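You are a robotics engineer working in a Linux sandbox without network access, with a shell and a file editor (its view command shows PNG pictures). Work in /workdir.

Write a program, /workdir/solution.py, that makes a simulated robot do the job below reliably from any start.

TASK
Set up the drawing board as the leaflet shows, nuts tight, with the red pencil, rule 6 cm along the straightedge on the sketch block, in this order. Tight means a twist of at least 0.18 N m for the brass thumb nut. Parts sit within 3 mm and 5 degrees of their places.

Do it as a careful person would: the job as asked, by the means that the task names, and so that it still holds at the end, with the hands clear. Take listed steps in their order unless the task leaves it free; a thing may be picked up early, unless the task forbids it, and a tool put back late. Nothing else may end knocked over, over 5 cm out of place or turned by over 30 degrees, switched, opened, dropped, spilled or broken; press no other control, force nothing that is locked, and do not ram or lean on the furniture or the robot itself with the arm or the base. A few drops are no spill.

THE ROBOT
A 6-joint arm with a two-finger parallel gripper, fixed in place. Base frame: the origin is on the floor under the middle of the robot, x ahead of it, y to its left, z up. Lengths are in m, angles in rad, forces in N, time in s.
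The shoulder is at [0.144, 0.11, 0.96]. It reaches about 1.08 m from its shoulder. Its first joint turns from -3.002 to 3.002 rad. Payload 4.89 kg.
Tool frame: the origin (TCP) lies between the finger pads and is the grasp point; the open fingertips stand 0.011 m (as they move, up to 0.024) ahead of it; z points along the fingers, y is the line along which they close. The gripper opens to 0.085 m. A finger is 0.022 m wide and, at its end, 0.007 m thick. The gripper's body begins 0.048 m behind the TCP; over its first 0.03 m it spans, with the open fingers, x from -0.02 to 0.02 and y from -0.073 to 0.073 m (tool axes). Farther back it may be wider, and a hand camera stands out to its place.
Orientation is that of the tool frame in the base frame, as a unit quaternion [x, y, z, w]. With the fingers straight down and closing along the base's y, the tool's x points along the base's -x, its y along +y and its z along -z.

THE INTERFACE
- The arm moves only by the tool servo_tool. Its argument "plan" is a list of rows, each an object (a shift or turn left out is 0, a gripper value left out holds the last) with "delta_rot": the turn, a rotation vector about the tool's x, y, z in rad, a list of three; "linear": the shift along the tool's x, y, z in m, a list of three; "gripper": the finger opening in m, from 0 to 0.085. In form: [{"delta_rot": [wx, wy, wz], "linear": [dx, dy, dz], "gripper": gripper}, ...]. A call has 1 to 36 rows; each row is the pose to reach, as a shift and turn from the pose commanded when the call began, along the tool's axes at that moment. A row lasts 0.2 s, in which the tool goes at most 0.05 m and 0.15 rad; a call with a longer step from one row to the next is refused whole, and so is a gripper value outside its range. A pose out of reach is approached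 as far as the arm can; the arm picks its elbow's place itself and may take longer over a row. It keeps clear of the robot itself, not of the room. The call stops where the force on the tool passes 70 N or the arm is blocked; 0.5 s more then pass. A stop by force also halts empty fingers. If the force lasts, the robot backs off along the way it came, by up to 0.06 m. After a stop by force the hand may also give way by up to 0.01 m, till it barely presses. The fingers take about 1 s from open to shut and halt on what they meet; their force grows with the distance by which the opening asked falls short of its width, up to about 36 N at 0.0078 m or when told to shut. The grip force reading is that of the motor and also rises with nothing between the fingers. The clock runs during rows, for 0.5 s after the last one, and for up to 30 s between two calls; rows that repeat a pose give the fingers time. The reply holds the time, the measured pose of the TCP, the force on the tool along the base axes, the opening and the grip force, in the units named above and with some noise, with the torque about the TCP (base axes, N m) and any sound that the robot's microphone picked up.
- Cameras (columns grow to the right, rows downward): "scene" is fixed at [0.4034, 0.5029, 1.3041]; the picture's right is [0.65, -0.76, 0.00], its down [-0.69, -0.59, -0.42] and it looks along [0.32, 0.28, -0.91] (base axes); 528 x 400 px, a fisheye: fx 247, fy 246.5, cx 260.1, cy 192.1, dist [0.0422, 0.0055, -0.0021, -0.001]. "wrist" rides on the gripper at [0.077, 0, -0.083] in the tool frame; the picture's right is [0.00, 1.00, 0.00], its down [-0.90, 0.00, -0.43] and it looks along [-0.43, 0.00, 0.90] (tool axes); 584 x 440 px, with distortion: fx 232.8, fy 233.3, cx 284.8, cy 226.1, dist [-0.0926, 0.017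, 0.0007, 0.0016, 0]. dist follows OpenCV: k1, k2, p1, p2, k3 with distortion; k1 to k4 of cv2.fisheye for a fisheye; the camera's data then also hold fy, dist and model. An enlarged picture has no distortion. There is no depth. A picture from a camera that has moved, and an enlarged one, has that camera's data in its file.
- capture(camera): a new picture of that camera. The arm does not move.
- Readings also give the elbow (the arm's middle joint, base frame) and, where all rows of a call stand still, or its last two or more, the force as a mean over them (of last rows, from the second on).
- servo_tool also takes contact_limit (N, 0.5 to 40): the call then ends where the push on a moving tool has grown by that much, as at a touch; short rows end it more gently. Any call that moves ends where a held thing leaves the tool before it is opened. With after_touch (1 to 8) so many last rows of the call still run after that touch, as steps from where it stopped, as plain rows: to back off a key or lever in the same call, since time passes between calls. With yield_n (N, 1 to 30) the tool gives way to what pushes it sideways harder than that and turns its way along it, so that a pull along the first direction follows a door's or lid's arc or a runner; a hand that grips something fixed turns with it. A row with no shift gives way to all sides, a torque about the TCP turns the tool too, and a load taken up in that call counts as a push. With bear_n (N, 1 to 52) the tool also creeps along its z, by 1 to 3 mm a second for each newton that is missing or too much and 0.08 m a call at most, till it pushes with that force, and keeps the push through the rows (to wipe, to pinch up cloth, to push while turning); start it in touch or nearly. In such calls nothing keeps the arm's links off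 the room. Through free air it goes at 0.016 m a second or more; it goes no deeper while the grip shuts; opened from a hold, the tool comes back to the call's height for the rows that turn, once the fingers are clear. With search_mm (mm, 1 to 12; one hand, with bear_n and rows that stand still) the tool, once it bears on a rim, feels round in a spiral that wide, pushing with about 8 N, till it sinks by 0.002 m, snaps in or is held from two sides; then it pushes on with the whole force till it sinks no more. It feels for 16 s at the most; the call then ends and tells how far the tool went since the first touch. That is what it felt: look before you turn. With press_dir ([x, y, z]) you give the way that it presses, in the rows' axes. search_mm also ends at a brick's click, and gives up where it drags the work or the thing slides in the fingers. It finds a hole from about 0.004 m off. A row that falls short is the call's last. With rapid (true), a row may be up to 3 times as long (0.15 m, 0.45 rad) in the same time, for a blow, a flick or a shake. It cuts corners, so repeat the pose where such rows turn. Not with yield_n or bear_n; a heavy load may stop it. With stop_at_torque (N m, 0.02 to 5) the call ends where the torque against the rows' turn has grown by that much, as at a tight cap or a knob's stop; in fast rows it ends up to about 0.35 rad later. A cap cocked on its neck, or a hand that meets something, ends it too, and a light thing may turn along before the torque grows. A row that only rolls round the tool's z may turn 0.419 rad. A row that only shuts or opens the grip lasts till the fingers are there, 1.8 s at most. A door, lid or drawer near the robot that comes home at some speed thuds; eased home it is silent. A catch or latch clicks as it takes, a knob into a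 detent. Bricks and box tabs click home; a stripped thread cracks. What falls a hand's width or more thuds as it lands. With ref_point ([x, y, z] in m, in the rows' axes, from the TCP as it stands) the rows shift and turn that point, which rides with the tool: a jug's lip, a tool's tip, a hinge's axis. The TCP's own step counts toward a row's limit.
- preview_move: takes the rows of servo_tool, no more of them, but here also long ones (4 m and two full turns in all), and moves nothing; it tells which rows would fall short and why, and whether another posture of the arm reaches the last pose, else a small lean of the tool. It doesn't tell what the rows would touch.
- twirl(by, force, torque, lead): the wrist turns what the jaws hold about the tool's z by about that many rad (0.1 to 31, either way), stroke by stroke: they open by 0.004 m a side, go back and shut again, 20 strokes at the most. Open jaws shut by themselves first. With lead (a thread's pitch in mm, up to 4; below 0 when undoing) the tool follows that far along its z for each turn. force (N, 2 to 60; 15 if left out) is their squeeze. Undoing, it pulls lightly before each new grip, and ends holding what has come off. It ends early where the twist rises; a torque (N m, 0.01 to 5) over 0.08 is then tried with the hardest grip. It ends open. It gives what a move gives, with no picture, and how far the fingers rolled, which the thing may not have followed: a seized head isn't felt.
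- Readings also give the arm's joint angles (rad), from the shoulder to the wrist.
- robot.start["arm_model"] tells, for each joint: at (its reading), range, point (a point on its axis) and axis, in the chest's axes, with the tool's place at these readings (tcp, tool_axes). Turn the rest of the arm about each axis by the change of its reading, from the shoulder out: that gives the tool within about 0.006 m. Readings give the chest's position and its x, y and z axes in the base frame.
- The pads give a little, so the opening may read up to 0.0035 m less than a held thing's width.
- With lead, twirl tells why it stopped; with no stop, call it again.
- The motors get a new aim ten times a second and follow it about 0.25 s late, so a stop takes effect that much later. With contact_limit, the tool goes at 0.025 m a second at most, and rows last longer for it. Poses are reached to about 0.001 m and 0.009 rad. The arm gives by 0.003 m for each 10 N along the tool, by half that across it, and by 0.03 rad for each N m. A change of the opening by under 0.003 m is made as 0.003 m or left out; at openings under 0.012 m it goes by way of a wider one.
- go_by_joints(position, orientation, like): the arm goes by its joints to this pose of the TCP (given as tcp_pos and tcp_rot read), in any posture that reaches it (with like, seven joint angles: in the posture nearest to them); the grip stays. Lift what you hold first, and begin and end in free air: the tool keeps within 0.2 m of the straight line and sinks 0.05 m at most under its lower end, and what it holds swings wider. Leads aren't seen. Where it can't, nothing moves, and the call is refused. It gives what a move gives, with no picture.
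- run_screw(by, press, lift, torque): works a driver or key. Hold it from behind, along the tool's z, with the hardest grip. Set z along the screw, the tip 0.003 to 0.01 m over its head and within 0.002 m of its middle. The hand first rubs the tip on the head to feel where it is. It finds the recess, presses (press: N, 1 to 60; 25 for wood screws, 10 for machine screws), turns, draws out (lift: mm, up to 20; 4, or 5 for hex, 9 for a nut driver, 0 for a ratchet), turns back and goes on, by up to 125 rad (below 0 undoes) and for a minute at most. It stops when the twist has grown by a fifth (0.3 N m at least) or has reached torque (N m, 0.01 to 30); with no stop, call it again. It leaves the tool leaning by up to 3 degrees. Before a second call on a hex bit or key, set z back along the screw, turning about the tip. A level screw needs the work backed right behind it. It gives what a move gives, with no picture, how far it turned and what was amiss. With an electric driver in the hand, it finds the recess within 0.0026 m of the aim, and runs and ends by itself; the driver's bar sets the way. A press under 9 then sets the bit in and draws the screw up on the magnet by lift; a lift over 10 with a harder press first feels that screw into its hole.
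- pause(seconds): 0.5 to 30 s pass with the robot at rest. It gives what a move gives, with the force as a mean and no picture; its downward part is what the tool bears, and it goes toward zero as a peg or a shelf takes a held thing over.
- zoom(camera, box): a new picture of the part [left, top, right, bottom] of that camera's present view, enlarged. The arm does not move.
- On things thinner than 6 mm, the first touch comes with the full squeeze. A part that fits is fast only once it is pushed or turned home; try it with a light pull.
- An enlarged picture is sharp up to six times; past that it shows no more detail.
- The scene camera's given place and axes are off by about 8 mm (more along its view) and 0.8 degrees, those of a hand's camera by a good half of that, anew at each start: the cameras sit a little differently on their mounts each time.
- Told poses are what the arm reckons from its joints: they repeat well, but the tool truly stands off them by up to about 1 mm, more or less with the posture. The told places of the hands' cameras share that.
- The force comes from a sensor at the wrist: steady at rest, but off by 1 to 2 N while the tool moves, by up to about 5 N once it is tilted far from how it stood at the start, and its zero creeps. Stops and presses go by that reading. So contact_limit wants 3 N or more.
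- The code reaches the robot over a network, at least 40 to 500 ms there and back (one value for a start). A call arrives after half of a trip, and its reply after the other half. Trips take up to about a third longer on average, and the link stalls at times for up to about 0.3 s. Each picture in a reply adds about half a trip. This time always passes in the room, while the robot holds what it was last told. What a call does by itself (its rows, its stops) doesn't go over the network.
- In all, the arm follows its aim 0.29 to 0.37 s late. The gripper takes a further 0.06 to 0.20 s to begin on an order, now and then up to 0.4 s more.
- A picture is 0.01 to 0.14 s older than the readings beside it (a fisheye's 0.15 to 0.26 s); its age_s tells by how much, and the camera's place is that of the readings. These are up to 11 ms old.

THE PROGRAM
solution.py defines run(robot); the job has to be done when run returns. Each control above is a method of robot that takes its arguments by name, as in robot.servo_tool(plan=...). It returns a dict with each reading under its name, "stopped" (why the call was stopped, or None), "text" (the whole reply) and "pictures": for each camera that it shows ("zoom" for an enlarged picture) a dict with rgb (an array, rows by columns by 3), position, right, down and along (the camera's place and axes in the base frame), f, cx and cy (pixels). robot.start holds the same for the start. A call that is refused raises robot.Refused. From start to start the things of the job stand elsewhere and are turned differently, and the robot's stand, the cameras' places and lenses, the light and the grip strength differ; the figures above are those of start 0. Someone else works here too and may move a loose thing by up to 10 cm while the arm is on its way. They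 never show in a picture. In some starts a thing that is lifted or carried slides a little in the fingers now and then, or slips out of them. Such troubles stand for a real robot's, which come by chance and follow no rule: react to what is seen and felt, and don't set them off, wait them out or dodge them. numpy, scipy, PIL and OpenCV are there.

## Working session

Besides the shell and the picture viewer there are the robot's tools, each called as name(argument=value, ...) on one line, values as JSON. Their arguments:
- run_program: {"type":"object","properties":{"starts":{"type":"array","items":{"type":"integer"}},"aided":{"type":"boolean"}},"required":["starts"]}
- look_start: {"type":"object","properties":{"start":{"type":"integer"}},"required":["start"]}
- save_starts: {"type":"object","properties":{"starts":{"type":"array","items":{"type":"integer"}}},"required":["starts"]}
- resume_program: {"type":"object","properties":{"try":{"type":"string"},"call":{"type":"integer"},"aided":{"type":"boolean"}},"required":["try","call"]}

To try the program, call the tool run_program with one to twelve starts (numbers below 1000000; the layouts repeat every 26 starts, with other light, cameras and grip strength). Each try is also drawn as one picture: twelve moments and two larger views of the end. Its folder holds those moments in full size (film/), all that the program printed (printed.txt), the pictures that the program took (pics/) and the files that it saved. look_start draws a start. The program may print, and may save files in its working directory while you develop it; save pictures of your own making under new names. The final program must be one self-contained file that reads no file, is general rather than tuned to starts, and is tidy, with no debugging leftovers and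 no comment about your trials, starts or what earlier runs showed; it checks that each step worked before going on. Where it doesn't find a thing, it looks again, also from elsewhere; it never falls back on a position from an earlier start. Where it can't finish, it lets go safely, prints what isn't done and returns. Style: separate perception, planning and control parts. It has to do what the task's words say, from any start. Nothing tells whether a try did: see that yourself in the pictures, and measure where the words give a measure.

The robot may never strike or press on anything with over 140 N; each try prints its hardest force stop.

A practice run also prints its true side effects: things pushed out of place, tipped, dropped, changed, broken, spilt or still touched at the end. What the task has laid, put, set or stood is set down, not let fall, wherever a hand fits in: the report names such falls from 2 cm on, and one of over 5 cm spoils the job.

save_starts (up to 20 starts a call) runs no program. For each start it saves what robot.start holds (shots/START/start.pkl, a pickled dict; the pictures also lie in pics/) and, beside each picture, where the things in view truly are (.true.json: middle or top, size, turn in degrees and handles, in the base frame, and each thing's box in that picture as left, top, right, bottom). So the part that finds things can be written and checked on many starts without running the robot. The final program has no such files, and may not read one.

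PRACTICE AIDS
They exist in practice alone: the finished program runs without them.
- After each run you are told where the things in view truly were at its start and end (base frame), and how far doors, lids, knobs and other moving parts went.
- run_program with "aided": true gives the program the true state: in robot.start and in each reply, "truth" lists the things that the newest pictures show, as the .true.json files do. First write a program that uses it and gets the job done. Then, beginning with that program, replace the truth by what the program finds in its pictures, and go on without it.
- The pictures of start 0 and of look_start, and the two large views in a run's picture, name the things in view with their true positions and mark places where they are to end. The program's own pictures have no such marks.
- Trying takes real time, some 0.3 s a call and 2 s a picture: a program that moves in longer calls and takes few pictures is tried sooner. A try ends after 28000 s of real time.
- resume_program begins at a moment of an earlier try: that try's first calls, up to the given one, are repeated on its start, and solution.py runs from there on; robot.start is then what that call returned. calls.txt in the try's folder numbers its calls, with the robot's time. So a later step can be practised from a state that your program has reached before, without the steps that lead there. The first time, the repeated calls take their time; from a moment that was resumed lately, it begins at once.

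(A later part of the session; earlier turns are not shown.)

```bash
cd /workdir && cat src/d_plan.py src/e_control.py
```

```text
# ======================================================================================
# Planning
# ======================================================================================

class Reach:
    """Which poses the arm can take, from the lengths of its links."""

    def __init__(self, start):
        model = start['arm_model']
        base, shoulder, _, elbow, wrist, bend, flange = np.array(model['point']) + start['chest position']
        sideways = np.array(model['axis'][1])
        links = [np.linalg.norm(np.cross(b - a, sideways)) for a, b in ((shoulder, elbow), (elbow, wrist))]
        self.base, self.length = base, sum(links) - 0.012
        self.offset, self.step = (bend - base) @ sideways, (flange - bend) @ np.array(model['axis'][5])
        self.hand = (np.array(model['tcp']) + start['chest position'] - bend) @ np.array(model['axis'][6])

    def bearing(self, tool):
        """The first joint's angle at a pose."""
        x, y, _ = tool[:3, 3] - self.hand * tool[:3, 2] - self.base
        return np.arctan2(y, x) - np.arcsin(self.offset / max(np.hypot(x, y), 2 * self.offset))

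    def yaw(self, tool):
        """The hand's yaw, counted on from the middle of the wrist's range."""
        return self.bearing(tool) + wrap(yaw_and_tilt(tool[:3, :3])[0] - self.bearing(tool))

    def allows(self, tool):
        sideways = rot(UP * self.bearing(tool)) @ EY
        wrist = tool[:3, 3] - self.hand * tool[:3, 2] - self.base - self.offset * sideways
        wrist = wrist - abs(self.step) * unit(np.cross(tool[:3, 2], sideways))
        return 0.2 < np.linalg.norm(wrist) < self.length and abs(self.yaw(tool) - self.bearing(tool)) < 2.75

    def drawn_in(self, tool):
        """The pose, shifted towards the robot till it is in reach."""
        inward = unit((self.base - tool[:3, 3]) * (1, 1, 0))
        return next((T for T in (shifted(tool, inward * d) for d in np.arange(0, 0.3, 0.01)) if self.allows(T)), tool)

    def between(self, start, end, stride, swivel):
        """Poses on the straight way to another, starting and ending softly, the wrist within its range."""
        a, b = (np.r_[T[:3, 3], self.yaw(T), yaw_and_tilt(T[:3, :3])[1]] for T in (start, end))
        change = b - a
        count = max(np.linalg.norm(change[:3]) / stride, (abs(change[3]) + np.linalg.norm(change[4:])) / swivel)
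        t = np.linspace(0, 1, int(1.5 * count) + 2)[1:, None]
        return [pose(x[:3], tool_turn(x[3], x[4:])) for x in a + change * t * t * (3 - 2 * t)]


def backed(tool, by):
    return shifted(tool, -by * tool[:3, 2])


def slope(tool):
    """The angle between the fingers and straight down."""
    return angle_between(tool[:3, 2], -UP)


def clearance(things, points, within=0.02):
    for thing in things:
        within = thing.distance(points, within)
    return within


def squared_up(thing):
    """A round thing's pose, turned about its own axis so that its y is level."""
    if not thing.shape.is_round:
        return thing.at
    axis = thing.at[:3, 2]
    level = unit(np.cross(UP, axis)) if np.hypot(*axis[:2]) > 0.06 else unit(np.cross(axis, EX))
    return pose(thing.at[:3, 3], np.c_[np.cross(level, axis), level, axis])


@functools.cache
def grasps(shape):
    """Poses of the tool in a thing's frame, each with what speaks against it."""
    tip, found = fingertip(shape.width), []
    for pitch, (rank, (point, bite)) in itertools.product(np.radians(np.arange(-90, 91, 10)), enumerate(shape.holds)):
        turn = rot(UP * (0 if shape.is_round else np.pi / 2)) @ FINGERS_DOWN @ rot(EY * pitch)
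        tool = pose(point - turn[:, 2] * (tip - bite), turn)
        x, _, z = apply(inverse(tool), shape.face).T
        under_pads = np.sum((np.abs(x) < 0.0105) & (z > -0.013) & (z < tip - 0.0005))
        found.append((tool, under_pads, 0.8 * abs(pitch) + 0.04 * rank + 8 * abs(point[1])))
    most = max(under_pads for tool, under_pads, _ in found if slope(tool) < 0.01)
    spins = np.arange(0, 2 * np.pi - 0.01, np.pi / 12 if shape.is_round else np.pi)
    return [(level_pose((0, 0, 0), spin) @ tool, cost + max(0, 1 - under_pads / most))
            for tool, under_pads, cost in found if under_pads > 0.3 * most for spin in spins]


Transfer = collections.namedtuple('Transfer', 'grasp opening goal')
HOVER, STEEPEST = 0.05, 1.0


class Planner:
    """Chooses grasps, ways and places to look from, keeping clear of what the scene holds."""

    def __init__(self, reach, scene):
        self.reach, self.scene = reach, scene

    def obstacles(self, *but):
        kit = self.scene.all(KIT)
        table = kit[0].at if kit else self.scene.board @ pose((0.035, -0.22, -BOARD_HEIGHT))
        return self.scene.without(*but) + [Thing(TABLE, table)]

    @property
    def travel_height(self):
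        """The TCP's height at which the fingertips pass over a pencil that stands in its holder."""
        return self.scene.table_height + 0.2

    def crowding(self, tool, opening, thing, others):
        """What speaks against bringing the open hand to a thing at this pose; infinite if it does not fit."""
        if slope(tool) > STEEPEST or not all(self.reach.allows(backed(tool, d)) for d in (0, HOVER)):
            return np.inf
        hand, everything = hand_skin(opening), others + [thing]
        shut = apply(tool, hand_skin(thing.shape.width + 0.006))
        if min(clearance(everything, apply(tool, hand), 0.002), clearance(everything, shut, 0.002)) < 0.0014:
            return np.inf
        room = min(clearance(everything, apply(shifted(backed(tool, d), 0.005 * UP), hand), 0.006)
                   for d in (0, 0.015, 0.03, HOVER, 0.09))
        return np.inf if room < 0.0014 else 0.5 * slope(tool) + 3 * (1 - room / 0.006) ** 2

    def turn_cost(self, tool):
        return 0.06 * (self.reach.yaw(tool) - self.reach.bearing(tool)) ** 2

    def best_goal(self, shape, grasp, goals, others):
        """Of the poses that a thing may be put at, the one that suits this grasp best, and its cost."""
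        best = np.inf, None
        for goal in sorted(goals, key=lambda g: self.turn_cost(g @ grasp)):
            cost = self.turn_cost(goal @ grasp)
            if cost + 0.5 * slope(goal @ grasp) + 0.05 < best[0]:
                cost += self.crowding(goal @ grasp, shape.width + 0.012, Thing(shape, goal), others)
                best = (cost, goal) if cost < best[0] else best
        return best

    def transfer(self, thing, goals, shunned=()):
        """The best way to take a thing to one of these poses, or None."""
        at, others = squared_up(thing), self.obstacles(thing)
        options = [(cost + 0.5 * (slope(at @ grasp) + min(slope(g @ grasp) for g in goals[::4]))
                    + self.turn_cost(at @ grasp)
                    + sum(np.linalg.norm(at @ grasp - tried) < 0.5 for tried in shunned), cost, grasp)
                   for grasp, cost in grasps(thing.shape) if slope(at @ grasp) <= STEEPEST]
        best, least = None, np.inf
        for bound, cost, grasp in sorted(options, key=lambda option: option[0]):
            if bound > least - 0.05:
                break
            taking, opening = min((self.crowding(at @ grasp, thing.shape.width + gap, thing, others), thing.shape.width + gap)
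                                  for gap in (0.014, 0.008))
            taking += bound - 0.5 * slope(at @ grasp)
            if taking < least:
                putting, goal = self.best_goal(thing.shape, grasp, goals, others)
                total = taking + putting - 0.5 * min(slope(g @ grasp) for g in goals[::4])
                if total < least:
                    best, least = Transfer(grasp, opening, goal), total
        return best

    def rests(self, thing):
        """Free places on the mat to set a thing down at, from where it is easier to take."""
        kit, others = self.scene.one(KIT).at, self.obstacles(thing)
        turn = rot(EY * np.pi / 2) if lean(thing.at) > 2 else np.eye(3)
        if not thing.shape.is_round:
            turn = rot(UP * heading(thing.at))
        corners = thing.shape.corners @ turn.T
        middle = (corners.min(0) + corners.max(0)) / 2 * (1, 1, 0) + UP * corners[:, 2].min()
        for x, y in itertools.product((-0.04, -0.07, 0), (0.46, 0.49, 0.43, 0.04, -0.02)):
            at = pose(apply(kit, (x, y, 0)) - middle, turn)
            if clearance(others, Thing(thing.shape, shifted(at, 0.02 * UP)).skin) > 0.012:
                yield spun(at, apply(at, thing.shape.middle)) if thing.shape.is_round else [at]

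    def lift(self, tool, load, others, height):
        """Where to take a thing first: straight up, or back along the fingers if that is freer."""
        def room(way):
            points = np.vstack([hand_skin(load.shape.width), load.skin])
            return min(clearance(others, apply(shifted(tool, way * d), points), 0.004) for d in (0.012, 0.025))
        way = UP if slope(tool) < 0.05 or room(UP) >= room(-tool[:3, 2]) - 0.0005 else -tool[:3, 2]
        return self.reach.drawn_in(shifted(tool, way * height / way[2]))

    def route(self, start, end, opening, load=None, others=None):
        """The stops of a free way between two poses: low with a load, and over everything without."""
        others = self.obstacles() if others is None else others
        points = np.vstack([hand_skin(round(opening, 3))[::2]] + ([load.skin] if load else []))
        wanted = min([0.012] + [clearance(others, apply(T, points)) - 0.001 for T in (start, end)])
        far = np.linalg.norm(end[:2, 3] - start[:2, 3]) > 0.02 or np.linalg.norm(end[:3, :3] - start[:3, :3]) > 0.2
        lowest = max(start[2, 3], end[2, 3], self.travel_height if far and not load else 0)
        spots = [None] + [apply(self.scene.board, spot) for spot in ((0, 0, 0), (-0.1, -0.16, 0), (-0.08, 0.16, 0))]
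        options = itertools.product(np.arange(0, 0.2, 0.015), range(len(spots)), (False, True))
        best, most = None, -np.inf
        for rise, k, slanting in sorted(options, key=lambda o: o[0] + 0.04 * bool(o[1]) + 0.01 * o[2]):
            height = lowest + rise
            ups = [backed(T, (height - T[2, 3]) / np.cos(slope(T))) if slanting else shifted(T, UP * (height - T[2, 3]))
                   for T in (start, end)]
            turning = [] if k == 0 else [pose(np.r_[spots[k][:2], height], T[:3, :3]) for T in (start, end)]
            stops = [self.reach.drawn_in(T) for T in (ups[0], *turning, ups[1])] + [end]
            room = 0.012
            for T in (T for a, b in zip([start] + stops, stops) for T in self.reach.between(a, b, 0.016, 0.13)):
                room = clearance(others, apply(T, points), room)
                if room <= most:
                    break
            if room >= wanted:
                return stops
            if room > most:
                best, most = stops, room
        if most < 0.001:
            raise Trouble('there is no free way')
        return best

    def stand(self, mount, eye, points):
        """The pose of the tool with the camera at a place and these points in its free field."""
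        yaw = np.arctan2(*(points.mean(0) - self.reach.base)[1::-1])
        toward = (points - eye) @ rot(UP * yaw)
        ahead = np.arctan2(toward[:, 0], -toward[:, 2])
        for most in (0.55, 0.35, 0.15, -0.05):
            turn = tool_turn(yaw, -rot(UP * yaw) @ EY * min(max(0, ahead.max() - most), ahead.min() + 0.27))
            tool = pose(eye - turn @ mount[:3, 3], turn)
            tool = shifted(tool, UP * max(0, self.travel_height - tool[2, 3]))
            if self.reach.allows(tool):
                break
        return tool

    def stands(self, mount, points, thing=None):
        """Three poses from which these points are seen well, far apart."""
        others, hand, found = self.obstacles(thing), hand_skin(0.085)[::3], []
        target = points.mean(0) if thing is None else thing.middle
        around = target + 0.012 * np.vstack([np.eye(3)[:2], -np.eye(3)[:2], UP]) + 0.004 * UP
        for radius, angle in [(0, 0), *itertools.product((0.08, 0.15, 0.24, 0.32), np.arange(12) * np.pi / 6)]:
            eye = np.r_[target[:2] + radius * np.array([np.cos(angle), np.sin(angle)]), self.travel_height + 0.085]
            tool = self.stand(mount, eye, points)
            if self.reach.allows(tool) and clearance(others, apply(tool, hand)) > 0.015:
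                found.append((tool, unit(eye - target), hidden(around, eye, others).mean() + 0.3 * slope(tool)
                              + 5 * max(0, radius - 0.15)))
        if len(found) < 3:
            raise Trouble('there is no place to look from')
        best = max(itertools.combinations(found, 3),
                   key=lambda c: np.linalg.norm(np.cross(c[1][1] - c[0][1], c[2][1] - c[0][1])) ** 0.5
                   - 0.5 * sum(option[2] for option in c))
        return [option[0] for option in best]


def spun(at, about=None):
    """A pose in each of 24 turns about the vertical."""
    about = at[:3, 3] if about is None else about
    return [level_pose(about, yaw) @ shifted(at, -about) for yaw in np.arange(24) * np.pi / 12]


# ======================================================================================
# Control
# ======================================================================================

class Arm:
    """Moves, touches, grips and pictures. load is the thing held, in the tool frame."""

    def __init__(self, robot):
        self.robot, self.reach, self.eye, self.load = robot, Reach(robot.start), Eye(), None
        self.read(robot.start)
        self.aim = self.pose
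        self.last_view = View(robot.start['pictures']['wrist'], self.eye, self.pose, self.opening)
        self.mount = inverse(self.pose) @ self.last_view.told

    def call(self, name, **arguments):
        try:
            return getattr(self.robot, name)(**arguments)
        except self.robot.Refused as refusal:
            raise Trouble(f'a call was refused ({refusal})') from None

    def read(self, reply):
        self.pose = pose(reply['tcp_pos'], Rotation.from_quat(reply['tcp_rot']).as_matrix())
        self.opening, self.stopped = reply['grip_width'], reply['stopped'] or ''
        self.force = np.array(reply.get('mean force', reply['wrist_force']))
        return reply

    @property
    def held(self):
        return self.load.moved(self.pose)

    def send(self, rows, end, **options):
        """Runs rows that lead to a pose, and keeps track of what the arm aims at."""
        self.read(self.call('servo_tool', plan=rows, **options))
        lag = np.clip(end[:3, 3] - self.pose[:3, 3], -0.0006, 0.0006)
        twist = np.clip(rotvec(end[:3, :3] @ self.pose[:3, :3].T), -0.005, 0.005)
        self.aim = self.pose if self.stopped else pose(self.pose[:3, 3] + lag, rot(twist) @ self.pose[:3, :3])
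        if self.load and ('left the tool' in self.stopped or self.opening < self.load.shape.width - 0.005):
            name, self.load = self.load.shape.name, None
            raise Trouble(f'the {name} left the fingers')

    def follow(self, poses, **options):
        """Runs through poses, a row each, till the last one or a stop."""
        while poses:
            rows = []
            for step in (inverse(self.aim) @ T for T in poses[:36]):
                if rows and np.linalg.norm(rotvec(step[:3, :3])) > 2.5:
                    break
                rows.append(dict(linear=step[:3, 3].tolist(), delta_rot=rotvec(step[:3, :3]).tolist()))
            self.send(rows, poses[len(rows) - 1], **options)
            if self.stopped or np.linalg.norm(poses[len(rows) - 1][:3, 3] - self.pose[:3, 3]) > 0.004:
                return
            poses = poses[len(rows):]

    def go(self, *stops):
        """A free move through these poses, slower with a load."""
        pace = (0.02, 0.08) if self.load else (0.042, 0.12)
        poses = [T for a, b in zip((self.aim, *stops), stops) for T in self.reach.between(a, b, *pace)]
        self.follow(poses + poses[-1:])
        if self.stopped or np.linalg.norm(stops[-1][:3, 3] - self.pose[:3, 3]) > 0.006:
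            raise Trouble(f'a move fell short ({self.stopped or "out of reach"})')

    def settle(self, tool, point=(0, 0, 0)):
        """Brings a point that rides with the tool to its place as nearly as the arm can."""
        place, target = apply(tool, point), tool
        for _ in range(3):
            self.go(target)
            if np.abs(apply(self.pose, point) - place).max() < 0.0006 and (
                    np.linalg.norm(rotvec(tool[:3, :3] @ self.pose[:3, :3].T)) < 0.01):
                break
            target = pose(place - self.pose[:3, :3] @ point, tool[:3, :3])

    def touch(self, shift, force, stride=0.001):
        """A slow straight move. Tells whether it met something."""
        count = int(np.linalg.norm(shift) / stride) + 1
        self.follow([shifted(self.aim, shift * k / count) for k in range(1, count + 1)], contact_limit=force)
        return bool(self.stopped)

    def grip(self, opening):
        self.send([dict(gripper=float(opening))], self.aim)

    def feel(self):
        """The force on the tool at rest."""
        self.read(self.call('pause', seconds=0.6))
        return self.force

    def roll(self, angle, **options):
        """Turns the hand about its own axis. Tells whether it went all the way."""
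        parts = np.linspace(0, angle, int(abs(angle) / 0.4) + 2)[1:]
        self.send([dict(delta_rot=[0, 0, part]) for part in parts.tolist()],
                  self.aim @ level_pose((0, 0, 0), angle), **options)
        return not self.stopped

    def twirl(self, angle, torque):
        """Screws on what lies between the fingers. Tells whether the torque was reached."""
        self.read(self.call('twirl', by=angle, torque=torque, lead=1.0))
        self.aim = self.pose
        return 'torque asked' in self.stopped

    def rule(self, inward, along):
        """Feels for the paper and then for the edge beside the pencil's tip, and draws along that edge."""
        if not self.touch(-UP * 0.016, 3):
            raise Trouble('the pencil does not meet the paper')
        self.go(shifted(self.aim, UP * 0.002))
        free = self.feel()
        for _ in range(10):
            self.follow([shifted(self.aim, inward * 0.0007)] * 2)
            if (free - self.feel()) @ inward > 0.6:
                break
        else:
            raise Trouble('the pencil does not meet the straightedge')
        bearing = dict(bear_n=3, press_dir=(-UP @ self.pose[:3, :3]).tolist())
        self.follow([self.aim] * 8, **bearing)
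        self.follow([shifted(self.aim, along * min(1, k / 32)) for k in range(1, 35)], **bearing)
        self.go(shifted(self.aim, UP * 0.003 - inward * 0.001), shifted(self.aim, UP * 0.025 - inward * 0.004))

    def look(self):
        picture = self.call('capture', camera='wrist')['pictures']['wrist']
        self.last_view = View(picture, self.eye, self.pose, self.opening)
        return self.last_view

    def zoom(self, points):
        """A picture that just holds these points."""
        lens = self.last_view
        pixels = lens.project(apply(lens.told @ inverse(self.pose @ self.mount), points))
        share = max(1 / 6, *((np.ptp(pixels, axis=0) + 24) / lens.size))
        if share > 0.7:
            return self.look()
        corner = np.clip((pixels.min(0) + pixels.max(0) - share * lens.size) / 2, 0, (1 - share) * lens.size)
        reply = self.call('zoom', camera='wrist', box=[int(v) for v in (*corner, *(corner + share * lens.size))])
        return View(reply['pictures']['zoom'], self.eye, self.pose, self.opening)
```

```bash
cd /workdir && cat src/f_job.py
```

```text
# ======================================================================================
# The job
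# ======================================================================================

# A part's pose on the board, how far above that it meets what guides it, and how far off it may lie.
Place = collections.namedtuple('Place', 'at entry slack')

BLOCK_PLACE = Place(pose((STUD_X, 0, 0)), STUD_HEIGHT, 0.003)
NUT_PLACES = [Place(pose((STUD_X, s * STUD_OFFSET, STUD_HEIGHT - 0.005)), 0.005, 0.0025) for s in SIDES]
STRAIGHTEDGE_PLACE = Place(pose((0, 0, PAPER_HEIGHT)), 0, 0.002)
PEG_PLACES = [Place(pose((0, s * LUG_OFFSET, PAPER_HEIGHT + LUG_HEIGHT - PIN_LENGTH)), PIN_LENGTH, 0.003)
              for s in SIDES]

NUDGES = [np.zeros(3)] + [rot(UP * (2 * np.pi * k / count + radius * 500)) @ EX * radius
                          for radius, count in ((0.0012, 5), (0.0023, 8)) for k in range(count)]
SURVEY = [(x, y) for x in (-0.06, 0.11) for y in (-0.32, -0.12, 0.1, 0.3)]
OUTSKIRTS = [(0.03, -0.45), (-0.14, -0.22), (-0.14, 0), (-0.14, 0.22), (0.03, 0.45), (0.03, 0)]
LINE, TORQUE, ATTEMPTS = 0.06, 0.3, 12
MISHAPS = (Trouble, ValueError, cv2.error)


def details(thing):
    """The groups of points that are worth a close-up each."""
    pieces = thing.shape.pieces
    groups = [p.corners for p in pieces[2:4]] if thing.shape is STRAIGHTEDGE else [
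        pieces[0].corners if thing.shape is BLOCK else thing.shape.corners]
    return [apply(thing.at, corners) for corners in groups]


class Job:
    def __init__(self, robot):
        self.arm = Arm(robot)
        self.scene = self.planner = None

    # ---- Finding things ----

    def find_rings(self):
        """Looks round from above for the board's red rings. Gives the point between them."""
        height = self.arm.reach.base[2] + 0.12
        self.arm.go(self.arm.reach.drawn_in(shifted(self.arm.aim, UP * max(0, height - self.arm.aim[2, 3]))))
        for radius, bearing in itertools.product((0.58, 0.72), (0.45, 0.1, 0.8, -0.3, -0.7)):
            self.arm.go(pose(rot(UP * bearing) @ (radius, 0, height), tool_turn(0)))
            view = self.arm.look()
            found = ring_pair(view)
            if found:
                return np.mean([view.on_level(outline, found[1]).mean(0) for outline in found[0]], axis=0)
        raise Trouble('the board is not to be seen')

    def find_board(self):
        """Looks at the rings with the hand turned and tilted, which tells the camera's seat as well."""
        middle, views = self.find_rings(), []
        for yaw, tilt, offset in ((0, (0, 0, 0), (-0.05, 0, 0.3)), (0, (0, -0.4, 0), (-0.13, 0, 0.26)),
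                                  (0, (0, 0.3, 0), (0, 0, 0.28)), (0, (0.35, 0, 0), (-0.03, -0.09, 0.27)),
                                  (0, (-0.35, 0, 0), (-0.03, 0.09, 0.27)), (1.5, (0, 0, 0), (0, -0.03, 0.28)),
                                  (-1.5, (0, 0, 0), (0, 0.03, 0.28))):
            turn = tool_turn(yaw, tilt)
            self.arm.go(self.arm.reach.drawn_in(pose(middle + offset - turn @ self.arm.mount[:3, 3], turn)))
            views.append(self.arm.look())
        board, scatter = calibrate(self.arm.eye, views)
        if scatter > 0.0006:
            self.arm.eye.seat = np.eye(4)
            raise Trouble('the views of the board do not agree')
        balance(self.arm.eye, views, board)
        board = max((board @ level_pose((0, 0, 0), yaw) for yaw in (0, np.pi)),
                    key=lambda at: support(views, Thing(BOARD, at)))
        self.scene = Scene(board)
        self.planner = Planner(self.arm.reach, self.scene)
        return True

    def travel(self, tool):
        self.arm.go(*self.planner.route(self.arm.aim, tool, self.arm.opening, self.arm.load))

    def look_from(self, tool):
        """A wide picture, with empty fingers spread out of the way."""
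        self.travel(tool)
        if not self.arm.load and self.arm.opening < 0.08:
            self.arm.grip(0.085)
        return self.arm.look()

    def views_from(self, spots):
        """Wide pictures from above these spots of the board's plane, taken in a short round."""
        eyes = [apply(self.scene.board, (x, y, 0.29)) for x, y in spots]
        turn, views = tool_turn(heading(self.scene.board)), []
        while eyes:
            eye = eyes.pop(int(np.argmin([np.linalg.norm(e - self.arm.pose[:3, 3]) for e in eyes])))
            views.append(self.look_from(self.arm.reach.drawn_in(pose(eye - turn @ self.arm.mount[:3, 3], turn))))
        return views

    def close_ups(self, groups, thing=None):
        """Enlarged pictures of groups of points from three sides, and a wide one from each."""
        stands, close, wide = self.planner.stands(self.arm.mount, np.vstack(groups), thing), [], []
        while stands:
            wide.append(self.look_from(stands.pop(int(np.argmin([np.linalg.norm(T - self.arm.pose) for T in stands])))))
            close += [self.arm.zoom(points) for points in groups]
        return close, wide

    def survey(self, shapes, near=None):
        """Looks for things, first round a point and then farther and farther off, till none is lacking."""
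        spots, views = SURVEY, []
        if near is not None:
            spots = sorted(SURVEY, key=lambda spot: np.linalg.norm(apply(self.scene.board, (*spot, 0)) - near))
        for batch in ([spots] if near is None else [spots[:4], spots[4:]]) + [OUTSKIRTS]:
            views += self.views_from(batch)
            for spot, kinds in self.scene.update(views, shapes)[:5]:
                if self.scene.lacks(kinds):
                    self.scene.update(self.close_ups([spot + box(*[plus_minus(0.035)] * 3)])[0], kinds)
            if not self.scene.lacks(shapes):
                return

    def examine(self, thing):
        """Measures a thing closely, and the board with it if it lies there."""
        close, wide = self.close_ups(details(thing), thing)
        others = self.scene.without(thing)
        if np.linalg.norm(thing.middle - self.scene.board[:3, 3]) < 0.15:
            self.follow_board(wide)
        best, share = fit(close if thing.shape in (NUT, PEG) else close + wide, thing, others, 0.005, 0.004, 0.2)
        if thing.shape in (NUT, PEG) and (share < 0.7 or lean(best.at) > 0.17):
            other, rival = identify(close, [thing.shape], thing.middle, EX, others, 0.9)
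            best, share = (other, rival) if rival > share + 0.02 else (best, share)
        if share < 0.42:
            self.scene.things = others
            raise Trouble(f'the {thing.shape.name} is not where it was')
        thing.at = best.at
        self.scene.settle(thing)
        return share

    def follow_board(self, views):
        """Keeps the board's pose up to date; looks for it anew if it is not where it was."""
        held = [self.arm.held] if self.arm.load else []
        if self.scene.track_board(views, held):
            return True
        for view in self.views_from([(-0.05, 0)]):
            found = ring_pair(view)
            if found:
                a, b = (view.on_level(outline, self.scene.board[2, 3]).mean(0) for outline in found[0])
                yaw = heading(self.scene.board)
                yaw += wrap(2 * (np.arctan2(*(a - b)[1::-1]) - np.pi / 2 - yaw)) / 2
                self.scene.move_board(level_pose((a + b) / 2, yaw))
            self.scene.track_board([view], [self.arm.held] if self.arm.load else [])
        return False

    def regard_load(self):
        """Looks at how the thing sits in the fingers now."""
        held, axes = self.arm.held, self.arm.pose[:3, :3]
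        views = [self.arm.zoom(held.corners)]
        seen, share = fit(views, held, (), 0.007, (0.0008, 0.0004, 0.003), (0.002, 0.02, 0.002), axes)
        if share < 0.45:
            seen, share = max((fit(views, held.moved(pose(-UP * slide)), (), 0.012, (0.004, 0.0004, 0.006),
                                   (0.002, 0.3, 0.002), axes) for slide in (0, 0.008, 0.018)),
                              key=lambda result: result[1])
        if share > 0.35:
            self.arm.load = seen.moved(inverse(self.arm.pose))

    # ---- Taking and putting ----

    def take(self, thing, plan):
        arm, others = self.arm, self.scene.without(thing)
        thing.at = squared_up(thing)
        if abs(arm.opening - plan.opening) > 0.002:
            arm.grip(plan.opening)
        self.travel(backed(thing.at @ plan.grasp, HOVER))
        seen, share = fit([arm.zoom(thing.corners)], thing, others, 0.004, (0.001, 0.001, 0.0002), (0.002, 0.002, 0.02))
        if share < 0.35:
            raise Trouble(f'the {thing.shape.name} is not where it was')
        if not thing.shape.is_round:
            thing.at = seen.at
        thing.at = shifted(thing.at, seen.middle - thing.middle)
        tool = thing.at @ plan.grasp
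        arm.settle(backed(tool, HOVER - 0.005), (0, 0, HOVER))
        way = tool[:3, 2]
        if arm.touch(way * ((tool[:3, 3] - arm.pose[:3, 3]) @ way), 5, 0.005):
            raise Trouble(f'the fingers met something on the way to the {thing.shape.name}')
        arm.grip(0)
        if abs(arm.opening - thing.shape.width) > 0.003:
            raise Trouble(f'the fingers missed the {thing.shape.name}')
        load = thing.moved(inverse(arm.pose))
        across = load.at[:3, :3] @ plan.grasp[:3, 1]
        point = apply(load.at, plan.grasp[:3, 3] + plan.grasp[:3, 2] * 0.015)
        arm.load = load.moved(pose(point * (1, 0, 1), swing(across, EY)) @ pose(-point))
        self.scene.things = others
        rise = HOLDER_HEIGHT + 0.015 if thing.shape is PENCIL and lean(thing.at) < 0.2 else 0.03
        arm.go(self.planner.lift(arm.aim, arm.load, self.planner.obstacles(), rise))

    def tool_for(self, at):
        return at @ inverse(self.arm.load.at)

    def carry(self, at):
        self.travel(self.tool_for(at))
        self.regard_load()

    def sink(self, at, slack, press):
        """Lowers the load to a pose, feeling round where it catches; with press, till it bears there."""
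        arm = self.arm
        for nudge in NUDGES:
            above = arm.held.at[2, 3] - at[2, 3]
            arm.settle(self.tool_for(shifted(at, nudge + UP * above)), arm.load.at[:3, 3])
            met = arm.touch(-UP * (arm.held.at[2, 3] - at[2, 3] + (0.006 if press else 0)), 4)
            if met and arm.held.at[2, 3] - at[2, 3] > slack:
                self.regard_load()
            if arm.held.at[2, 3] - at[2, 3] < slack and (met or not press):
                return
            arm.go(shifted(arm.aim, UP * 0.0035))
        raise Trouble(f'the {arm.load.shape.name} does not go home')

    def put(self, goal, entry, mouth=None):
        """Sets the load down at a pose; entry is how deep it goes into what guides it, mouth where it enters."""
        first = goal if mouth is None else pose(np.r_[mouth[:2], goal[2, 3]], goal[:3, :3])
        self.arm.go(self.tool_for(shifted(first, UP * (entry + 0.006))))
        if mouth is not None:
            self.sink(shifted(first, UP * (entry - 0.007)), 0.002, False)
        self.sink(goal, 0.002 if entry < 0.01 else 0.004, True)
        self.release()

    def release(self):
        arm, thing = self.arm, self.arm.held
        arm.load = None
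        arm.grip(thing.shape.width + 0.012)
        self.scene.things.append(thing)
        arm.touch(-arm.pose[:3, 2] * 0.03, 8, 0.005)
        arm.go(arm.reach.drawn_in(backed(arm.aim, 0.03)))

    def set_aside(self):
        """Sets the load down where it is safe: the pencil in its holder, anything else on the mat."""
        load = self.arm.load
        if load.shape is PENCIL:
            choices, entry = [spun(self.scene.holder)], HOLDER_HEIGHT - HOLDER_BOTTOM[2]
        else:
            choices, entry = self.planner.rests(self.arm.held), 0
        for goals in choices:
            _, goal = self.planner.best_goal(load.shape, inverse(load.at), goals, self.planner.obstacles())
            if goal is not None:
                self.carry(shifted(goal, UP * (entry + 0.015)))
                return self.put(goal, entry)
        raise Trouble(f'there is no room for the {load.shape.name}')

    def recover(self):
        """Gets the hand empty and clear after a mishap."""
        arm = self.arm

        def set_aside():
            arm.touch(UP * 0.03, 8, 0.005)
            self.set_aside()

        def set_down():
            arm.touch(-UP * 0.25, 4, 0.003)
            self.release()

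        def back_off():
            arm.grip(min(0.085, arm.opening + 0.008))
            arm.touch(-arm.pose[:3, 2] * 0.04, 15, 0.005)
            arm.go(arm.reach.drawn_in(shifted(arm.aim, UP * max(0, self.planner.travel_height - arm.aim[2, 3]))))

        for action in (set_aside, set_aside, set_down, back_off):
            try:
                if self.scene and (arm.load or action is back_off):
                    action()
            except MISHAPS as mishap:
                print(f'While clearing up: {mishap}.')

    def insist(self, step, *args):
        """Tries a step till it tells that it is done, clearing up after each mishap."""
        for _ in range(ATTEMPTS):
            try:
                if step(*args):
                    return
            except MISHAPS as mishap:
                print(f'Mishap: {mishap}.')
                self.recover()
        raise Trouble('it failed again and again')

    def locate(self, shape):
        """Looks anew for the loose things of a shape, and for the small things that may stand near them."""
        near = (self.scene.loose(shape) or self.scene.things)[0].middle
        self.survey({shape, NUT, PEG, PENCIL} if shape.is_round else {shape}, near)

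    def fetch(self, shape, goals, tried):
        """Takes a loose thing in a grasp that suits one of the goals, and gives that goal.

        Where there is no such grasp, it sets the thing down better and gives None.
        """
        loose = sorted(self.scene.loose(shape), key=lambda thing: np.linalg.norm(thing.middle - goals[0][:3, 3]))
        if not loose:
            raise Trouble(f'no {shape.name} is to be seen')
        for thing in loose:
            self.examine(thing)
            for aside, choice in enumerate(itertools.chain([goals], self.planner.rests(thing))):
                plan = self.planner.transfer(thing, choice, tried)
                if plan:
                    tried.append(squared_up(thing) @ plan.grasp)
                    self.take(thing, plan)
                    if not aside:
                        return plan.goal
                    self.carry(shifted(plan.goal, UP * 0.015))
                    return self.put(plan.goal, 0)
        raise Trouble(f'the hand does not get at the {shape.name}')

    def seated(self, shape, place):
        """The thing that sits at a place, as a close look shows, or None."""
        for thing in self.scene.all(shape):
            if np.linalg.norm(thing.at[:3, 3] - apply(self.scene.board, place.at[:3, 3])) < 0.012:
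                self.examine(thing)
                off = inverse(self.scene.board @ place.at) @ thing.at
                askew = 0 if shape.is_round else abs(np.sin(heading(off))) * np.abs(shape.corners[:, 1]).max()
                thing.fitted = np.linalg.norm(off[:2, 3]) + askew < place.slack and off[2, 3] < 0.0025 and lean(off) < 0.07
                if thing.fitted:
                    return thing
        return None

    def fit_part(self, shape, place, tried):
        """Gives the part that is seen to sit at a place; if there is none, puts one there and gives None."""
        thing = self.seated(shape, place)
        if not thing:
            self.locate(shape)
            thing = self.seated(shape, place)
        if thing:
            return thing
        goal = self.scene.board @ place.at
        if shape is STRAIGHTEDGE and self.scene.one(shape).at[:3, 0] @ goal[:3, 0] < 0:
            goal = goal @ level_pose((0, 0, 0), np.pi)
        goal = self.fetch(shape, spun(goal) if shape.is_round else [goal], tried)
        if goal is not None:
            on_board = inverse(self.scene.board) @ goal
            self.carry(shifted(goal, UP * (place.entry + (0.016 if place.entry else 0.03))))
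            if not self.follow_board([self.arm.look()]):
                self.carry(shifted(self.scene.board @ on_board, UP * (place.entry + 0.016)))
            goal, mouth = self.scene.board @ on_board, None
            if shape is PEG:
                lugs = apply(self.scene.one(STRAIGHTEDGE).at, [(0, s * LUG_OFFSET, 0) for s in SIDES])
                mouth = min(lugs, key=lambda lug: np.linalg.norm(lug - goal[:3, 3]))
            self.put(goal, place.entry, mouth)
        return None

    # ---- The steps ----

    def look_over_kit(self):
        self.survey({KIT, BLOCK, STRAIGHTEDGE, PENCIL, NUT, PEG})
        return not self.scene.lacks([KIT, PENCIL])

    def screw_on(self, place, tried):
        """Sets a nut on its stud, runs it down in long strokes and turns it home with a set torque."""
        nut = self.fit_part(NUT, place, tried)
        if not nut:
            return False
        arm, stroke = self.arm, 5.3
        seat = apply(self.scene.board, (*place.at[:2, 3], SPINE_HEIGHT))
        tool = pose(seat + UP * (0.007 + fingertip(NUT.width)), tool_turn(0))
        tool[:3, :3] = tool_turn(arm.reach.bearing(tool) + stroke / 2)
        arm.grip(NUT.width + 0.012)
        self.travel(backed(tool, 0.03))
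        arm.settle(backed(tool, 0.025), (0, 0, 0.04))
        if arm.touch(UP * (tool[2, 3] - arm.pose[2, 3]), 5, 0.005):
            raise Trouble('the fingers met something on the way to the nut')
        for _ in range(int((nut.at[2, 3] - seat[2] - 0.001) / 0.0008)):
            arm.grip(0)
            free = arm.roll(stroke, stop_at_torque=TORQUE / 2)
            arm.grip(NUT.width + 0.008)
            arm.roll(arm.reach.yaw(arm.aim) - arm.reach.yaw(tool))
            if not free:
                break
        arm.roll(stroke / 2)
        tight = any(arm.twirl(15, TORQUE) for _ in range(4))
        arm.grip(NUT.width + 0.012)
        arm.go(backed(arm.aim, 0.04))
        nut.at = shifted(nut.at, seat - nut.at[:3, 3])
        self.examine(nut)
        return tight and abs(nut.at[2, 3] - seat[2]) < 0.0015

    def push_in_peg(self, place, tried):
        """Puts a peg through a lug. As long as no peg holds the straightedge, that is laid again if need be."""
        if not any(peg.fitted or np.linalg.norm(peg.at[:3, 3] - apply(self.scene.board, place.at[:3, 3])) < 0.004
                   for peg in self.scene.all(PEG)):
            self.insist(self.fit_part, STRAIGHTEDGE, STRAIGHTEDGE_PLACE, [])
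        else:
            self.inspect_straightedge()
        return self.fit_part(PEG, place, tried)

    def inspect_straightedge(self):
        if self.scene.lacks([STRAIGHTEDGE]):
            self.locate(STRAIGHTEDGE)
        ruler = self.scene.one(STRAIGHTEDGE)
        self.examine(ruler)
        ruler.fitted = True
        return ruler

    def rule_line(self, tried):
        """Rules a line along the plate's edge that is away from the spine, unless a long enough one is seen there."""
        arm, ruler, board = self.arm, self.inspect_straightedge(), self.scene.board
        yaw = heading(board) + wrap(2 * (heading(ruler.at) - heading(board))) / 2
        edge = level_pose(np.r_[ruler.at[:2, 3], board[2, 3] + PAPER_HEIGHT], yaw) @ pose((-PLATE_HALF_WIDTH, 0, 0))
        if tried:
            strip = apply(edge, box([0], plus_minus(0.06), [0]))
            self.look_from(self.planner.stand(arm.mount, apply(edge, (-0.1, 0, 0.25)), strip))
            drawn = line_length(arm.zoom(strip), edge)
            print(f'The line measures {drawn * 100:.1f} cm.')
            if drawn >= LINE:
                return True
        length = LINE + 0.003
        start = edge @ pose((-0.0035, -length / 2, 0))
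        self.locate(PENCIL)
        goal = self.fetch(PENCIL, [start @ level_pose((0, 0, 0), turn) for turn in (0, np.pi)], tried)
        if goal is not None:
            self.carry(shifted(goal, UP * 0.025))
            arm.settle(self.tool_for(shifted(goal, UP * 0.008)), arm.load.at[:3, 3])
            arm.rule(inward=edge[:3, 0], along=edge[:3, 1] * length)
            self.set_aside()
        return False

    def return_pencil(self, tried):
        """Sees to it that the pencil stands in its holder."""
        if self.scene.lacks([PENCIL]):
            self.locate(PENCIL)
        pencil = self.scene.one(PENCIL)
        self.examine(pencil)
        if lean(pencil.at) < 0.1 and np.linalg.norm(pencil.at[:3, 3] - self.scene.holder[:3, 3]) < 0.01:
            return True
        if self.fetch(PENCIL, spun(self.scene.holder), tried) is not None:
            self.set_aside()
        return False

    def run(self):
        steps = [('finding the board', self.find_board),
                 ('looking over the kit', self.look_over_kit),
                 ('the sketch block on the studs', self.fit_part, BLOCK, BLOCK_PLACE, []),
                 ('the first thumb nut tight', self.screw_on, NUT_PLACES[0], []),
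                 ('the second thumb nut tight', self.screw_on, NUT_PLACES[1], []),
                 ('the straightedge over the ringed holes', self.fit_part, STRAIGHTEDGE, STRAIGHTEDGE_PLACE, []),
                 ('the first peg through its lug', self.push_in_peg, PEG_PLACES[0], []),
                 ('the second peg through its lug', self.push_in_peg, PEG_PLACES[1], []),
                 ('the ruled line', self.rule_line, []),
                 ('the pencil back in its holder', self.return_pencil, [])]
        for k, (_, *step) in enumerate(steps):
            try:
                self.insist(*step)
            except Trouble as trouble:
                print(f'Stopped: {trouble}. Not done: {"; ".join(name for name, *_ in steps[k:])}.')
                return
        print('The board is set up and the line is ruled.')


def run(robot):
    Job(robot).run()
```

```bash
cd /workdir && cat src/z_dev.py build.py vw.py t16.py t11.py ed.py lg.sh st.py; ls runs
```

```text
# ---- development hooks ----
import pickle as _pk, time as _tm, traceback as _tb, base64 as _b64
np.set_printoptions(precision=4, suppress=True, linewidth=200)
_F = None; _ST = dict(t=0, calls=0, pics=0, truth=None, job=None); _VIEWS = []; _STATES = []
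def _log(*a):
    global _F
    if _F is None: _F = open('dev.txt', 'w')
    _F.write(f"[{_ST['t']:.0f} c{_ST['calls']} p{_ST['pics']}] " + ' '.join(str(x) for x in a) + '\n'); _F.flush()
_print = print
def print(*a):
    import sys
    _log('PRINT', *a); _print(*a)
    if sys.exc_info()[0] and sys.exc_info()[0] is not Trouble: _log(_tb.format_exc())
def _desc(t):
    j = _ST['job']; B = j.scene.board if j and j.scene else np.eye(4); r = inverse(B) @ t.at
    return f"{t.shape.name} {(r[:3,3]*1000).round(1)} lean {np.degrees(lean(r)):.1f} yaw {np.degrees(heading(r)):.1f}"
class _Robot:
    def __init__(s, r): s.r = r; s.start = r.start; s.Refused = r.Refused
    def __getattr__(s, n):
        def f(**k):
            o = getattr(s.r, n)(**k); _ST['calls'] += 1; _ST['t'] = o.get('time', _ST['t'])
            if n in ('capture', 'zoom'):
                _ST['pics'] += 1; a = _ST['job'].arm
                p = dict(list(o['pictures'].values())[0]); p['rgb'] = cv2.imencode('.jpg', p['rgb'], [cv2.IMWRITE_JPEG_QUALITY, 95, cv2.IMWRITE_JPEG_SAMPLING_FACTOR, cv2.IMWRITE_JPEG_SAMPLING_FACTOR_444])[1]
                sc = _ST['job'].scene
                _VIEWS.append(dict(pic=p, T=a.pose, w=a.opening, truth=o.get('truth'), things=[(t.shape.name, t.at) for t in (sc.things if sc else []) + ([a.held] if a.load else [])]))
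            if o.get('truth'): _ST['truth'] = o['truth']
            _ST['M'] = o.get('ft_torque')
            if o.get('stopped') or n == 'twirl' or 'bear_n' in k or 'sound' in str(o.keys()) or n == 'pause':
                _log('  ', n, (o.get('stopped') or '').split(';')[0][:60], o.get('tcp_pos'), 'F', o.get('mean force', o.get('wrist_force')), 'M', o.get('ft_torque'), 'w', o.get('grip_width'), {q: v for q, v in o.items() if 'sound' in q or 'roll' in q or 'heard' in q})
            return o
        return f
def _wrap(cls, name, after=None, before=None):
    g = getattr(cls, name)
    def f(s, *a, **k):
        if before: _log(name, '>', before(s, *a, **k))
        r = g(s, *a, **k)
        if after: _log(name, '=', after(s, r, *a, **k))
        return r
    setattr(cls, name, f)
_fit = fit
def fit(*a, **k):
    r = _fit(*a, **k); _ST['share'] = round(r[1], 2); return r
def _state(j): return _pk.dumps(dict(seat=j.arm.eye.seat, gains=j.arm.eye.gains, start={k: v for k, v in j.arm.robot.start.items()}, things=[(t.shape.name, t.at, t.fitted) for t in j.scene.things]))
def _mark(j, name):
    if j.scene and not j.arm.load:
        d = _pk.loads(_state(j)); d['start'] = None; _STATES.append((_ST['calls'], name, d))
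    return ''
_wrap(Job, 'find_board', lambda s, r: f"{s.scene.board[:3,3]} yaw {np.degrees(heading(s.scene.board)):.2f} seat {s.arm.eye.seat[:3,3]*1000}")
_wrap(Job, 'survey', lambda s, r, sh, *a: '; '.join(_desc(t) for t in s.scene.loose(*sh)))
_wrap(Job, 'examine', lambda s, r, t: f"{_desc(t)} s{r:.2f}")
_wrap(Scene, 'track_board', lambda s, r, *a: f"{r} {s.board[:3,3]} yaw {np.degrees(heading(s.board)):.2f} s{_ST['share']}")
_wrap(Job, 'take', lambda s, r, t, p: f"{_desc(t)} s{_ST['share']} w {s.arm.opening} load {s.arm.load.at[:3,3]*1000}", lambda s, t, p: f"slope {np.degrees(slope(squared_up(t)@p.grasp)):.0f}>{np.degrees(slope(p.goal@p.grasp)):.0f} open {p.opening:.3f} yaw {np.degrees(s.arm.reach.yaw(squared_up(t)@p.grasp)):.0f}>{np.degrees(s.arm.reach.yaw(p.goal@p.grasp)):.0f} grasp {p.grasp[:3,3]*1000}")
_rl = Job.regard_load
def _regard(s):
    a = s.arm.load.at; _rl(s); b = s.arm.load.at
    _log('regard', f"s{_ST['share']} shift {(b[:3,3]-a[:3,3])*1000} turn {np.degrees(rotvec(b[:3,:3]@a[:3,:3].T)).round(1)}")
Job.regard_load = _regard
_wrap(Arm, 'touch', lambda s, r, *a: f"{r} " + (_desc(s.held) if s.load else str(s.pose[:3, 3])))
for _n in ('fit_part', 'screw_on', 'push_in_peg', 'rule_line', 'return_pencil'):
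    _wrap(Job, _n, lambda s, r, *a: bool(r), lambda s, *a, _n=_n: _mark(s, _n))
_wrap(Job, 'recover', None, lambda s: '')
_wrap(Arm, 'roll', lambda s, r, a, *x, **k: f"{a:.1f} {r} M {_ST.get('M')}")
_SH = {s.name: s for s in (BOARD, KIT, BLOCK, STRAIGHTEDGE, PENCIL, NUT, PEG)}
def run(robot):
    r = _Robot(robot); t0 = _tm.time(); job = None
    try:
        if _RESUME:
            o = robot.pause(seconds=0.5); c = robot.capture(camera='wrist'); d = min(_pk.loads(_b64.b64decode(_RESUME)), key=lambda d: abs(d['t'] - o['time'])); _ST['calls'] = d['call'] + 2
            r.start = dict(o, arm_model=d['arm_model'], pictures=c['pictures']); r.start['chest position'] = d['chest']
        job = _ST['job'] = Job(r)
        if _RESUME:
            job.arm.eye.seat, job.arm.eye.gains = d['seat'], d['gains']
            job.scene = Scene(d['things'][0][1]); job.planner = Planner(job.arm.reach, job.scene)
            job.scene.things = [Thing(_SH[n], at) for n, at, _ in d['things']]
            for t, (_, _, f) in zip(job.scene.things, d['things']): t.fitted = f
        exec(_CODE, dict(globals(), job=job, arm=job.arm, robot=r))
    except Exception:
        _log(_tb.format_exc()); _print(_tb.format_exc()[-400:])
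    _log('END real', round(_tm.time() - t0))
    _pk.dump(dict(views=_VIEWS, states=_STATES, seat=job.arm.eye.seat, gains=job.arm.eye.gains, arm_model=r.start['arm_model'], chest=r.start['chest position']), open('log.pkl', 'wb'))
"""build.py            final program
build.py dev [code]    with logging
build.py resume TRY:CALL[,TRY:CALL] code"""
import glob,sys,pickle,base64,re
def source(): return ''.join(open(f).read() for f in sorted(glob.glob('/workdir/src/[a-h]_*.py')))
if __name__=='__main__':
    s=source(); a=sys.argv[1:]
    if a:
        res=None; code=a[1] if len(a)>1 else 'job.run()'
        if a[0]=='resume':
            ds=[]
            for tc in a[1].split(','):
                tr,call=tc.split(':')
                L=pickle.load(open(f'/workdir/runs/{tr}/log.pkl','rb')); d=[d for c,n,d in L['states'] if c==int(call)][0]
                t=float(re.findall(r'\[(\d+) c%s '%call,open(f'/workdir/runs/{tr}/dev.txt').read())[0])
                d.update(arm_model=L['arm_model'],chest=L['chest'],t=t,call=int(call)); ds.append(d)
            res=base64.b64encode(pickle.dumps(ds)).decode(); code=a[2]
        s+=open('/workdir/src/z_dev.py').read()+f'_RESUME = {res!r}\n_CODE = {code!r}\n'
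    open('/workdir/solution.py','w').write(s)
"""vw.py TRY idx... : overlays of logged views (idx = picture number as in dev.txt pN, 1-based)"""
from off import *
SH={s.name:s for s in (BOARD, KIT, BLOCK, STRAIGHTEDGE, PENCIL, NUT, PEG)}
def log(t):
    L=pickle.load(open(f'/workdir/runs/{t}/log.pkl','rb')); eye=Eye(); eye.seat,eye.gains=L['seat'],L['gains']; L['eye']=eye; return L
def view(L,i):
    l=L['views'][i-1]; p=dict(l['pic']); p['rgb']=cv2.imdecode(p['rgb'],cv2.IMREAD_COLOR)
    return View(p,L['eye'],l['T'],l['w'])
def things(L,i): return [Thing(SH[n],a) for n,a in L['views'][i-1]['things']]
def grid(ims,cols,path='/workdir/tmp/v.png'):
    h=max(i.shape[0] for i in ims); w=max(i.shape[1] for i in ims); rows=(len(ims)+cols-1)//cols
    S=np.zeros((rows*h,cols*w,3),np.uint8)
    for k,im in enumerate(ims): S[k//cols*h:k//cols*h+im.shape[0],k%cols*w:k%cols*w+im.shape[1]]=im
    cv2.imwrite(path,S[...,::-1])
if __name__=='__main__':
    a=sys.argv[1:]; raw='raw' in a; a=[x for x in a if x!='raw']; L=log(a[0]); ims=[]
    for i in map(int,a[1:]):
        v=view(L,i); im=draw(v,[] if raw else things(L,min(i+1,len(L['views']))) ); im=cv2.resize(im,(584,440),interpolation=cv2.INTER_AREA); cv2.putText(im,str(i),(5,20),0,0.7,(255,0,255),2); ims.append(im)
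    grid(ims,min(len(ims),3 if len(ims)!=4 else 2))
from t11 import *
import re,glob
def cases(run,name):
    for d in sorted(glob.glob(f'runs/{run}*')):
        tr=d[5:]; L=None; n=0
        for l in open(d+'/dev.txt'):
            if f'examine = {name}' in l:
                n+=1
                if n>9: break
                L=L or log(tr); i=int(re.search(r' p(\d+)\]',l).group(1))
                close=[view(L,j) for j in range(i-6,i+1) if view(L,j).focal[0]>400][-3:]
                T=things(L,i-1); th=min([t for t in T if t.shape.name==name],key=lambda t:np.linalg.norm(close[0].project(t.middle[None])[0]-close[0].size/2))
                yield tr,i,l,close,th,[t for t in T if t is not th]
if __name__=='__main__':
  for tr,i,l,close,th,others in cases(sys.argv[1],'thumb nut'):
    B=others[0].at; t0=time.time()
    a,sa=fit(close,th,others,0.005,0.004,0.2)
    flip=Thing(NUT,a.at@pose(NUT.middle,rot(EX*np.pi))@pose(-NUT.middle))
    b,sb=fit(close,flip,others,0.005,0.004,0.2)
    f=lambda t,s:f'z{(t.corners[:,2].min()-B[2,3])*1000:.1f} l{np.degrees(lean(t.at)):.0f} s{s:.2f}'
    print(tr[9:],i,l.split('lean')[1].split()[0],l.split()[-1],'|',f(a,sa),'|',f(b,sb))
from vw import *
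def gapdraw(v,th,others,reach=0.001,scale=1):
    im=np.clip(v.rgb*1.2,0,255).astype(np.uint8); im=cv2.resize(im,None,fx=scale,fy=scale,interpolation=cv2.INTER_CUBIC)
    P,O,G,px=outline_gaps([v],th,reach,others); sc=np.exp(-0.5*(G/(0.0004+0.7*px))**2)
    for u,s in zip((v.project(P)+0.5)*scale-0.5,sc):
        cv2.circle(im,tuple(u.round().astype(int).tolist()),2,(255,0,0) if not s>0.05 else (255,255,0) if s<0.6 else (0,255,0),-1)
    cv2.putText(im,f'{np.nansum(sc)/max(1,len(sc)):.2f} n{len(sc)}',(5,20),0,0.7,(255,0,255),2)
    return im
if __name__=='__main__':
    L=log(sys.argv[1]); ims=[]
    for a in sys.argv[3:]:
        i,j=(map(int,a.split(':')) if ':' in a else (int(a),int(a)+1))
        T=things(L,min(j,len(L['views']))); v=view(L,i)
        c=[t for t in T if t.shape.name.startswith(sys.argv[2])]
        th=min(c,key=lambda t:np.linalg.norm(v.project(t.middle[None])[0]-v.size/2))
        ims.append(gapdraw(v,th,[t for t in T if t is not th]))
    grid(ims,min(3,len(ims)))
import os; os.chdir('/workdir')
def edit(p,*pairs):
    p='src/'+p; s=open(p).read()
    for a,b in zip(pairs[::2],pairs[1::2]):
        assert s.count(a)==1,(p,a,s.count(a))
        s=s.replace(a,b)
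    open(p,'w').write(s)
def between(p,a,b):
    s=open('src/'+p).read(); return s[s.index(a):s.index(b,s.index(a))]
#!/bin/bash
# lg.sh try from to  (by sim time)
awk -v a=$2 -v b=$3 '{t=substr($1,2)+0} (t>=a && t<=b)' runs/$1/dev.txt | grep -v "roll =\|pause \|servo_tool stopped" | cut -c1-${4:-200}
import pickle,sys
for t in sys.argv[1:]:
    L=pickle.load(open(f'/workdir/runs/{t}/log.pkl','rb')); print(t,[(c,n) for c,n,d in L['states']])
001_start0
003_start0
004_start0
005_start6
006_start8
007_start11
007_start34
007_start7
007_start8
008_start8
009_start8
011_start1
011_start10
011_start11
011_start12
011_start2
011_start3
011_start4
011_start5
011_start6
011_start7
011_start8
011_start9
012_start0
012_start11
012_start3
012_start9
013_start0
014_start0
015_start1
015_start10
015_start11
015_start12
015_start2
015_start3
015_start4
015_start5
015_start6
015_start7
015_start8
015_start9
016_start1
```

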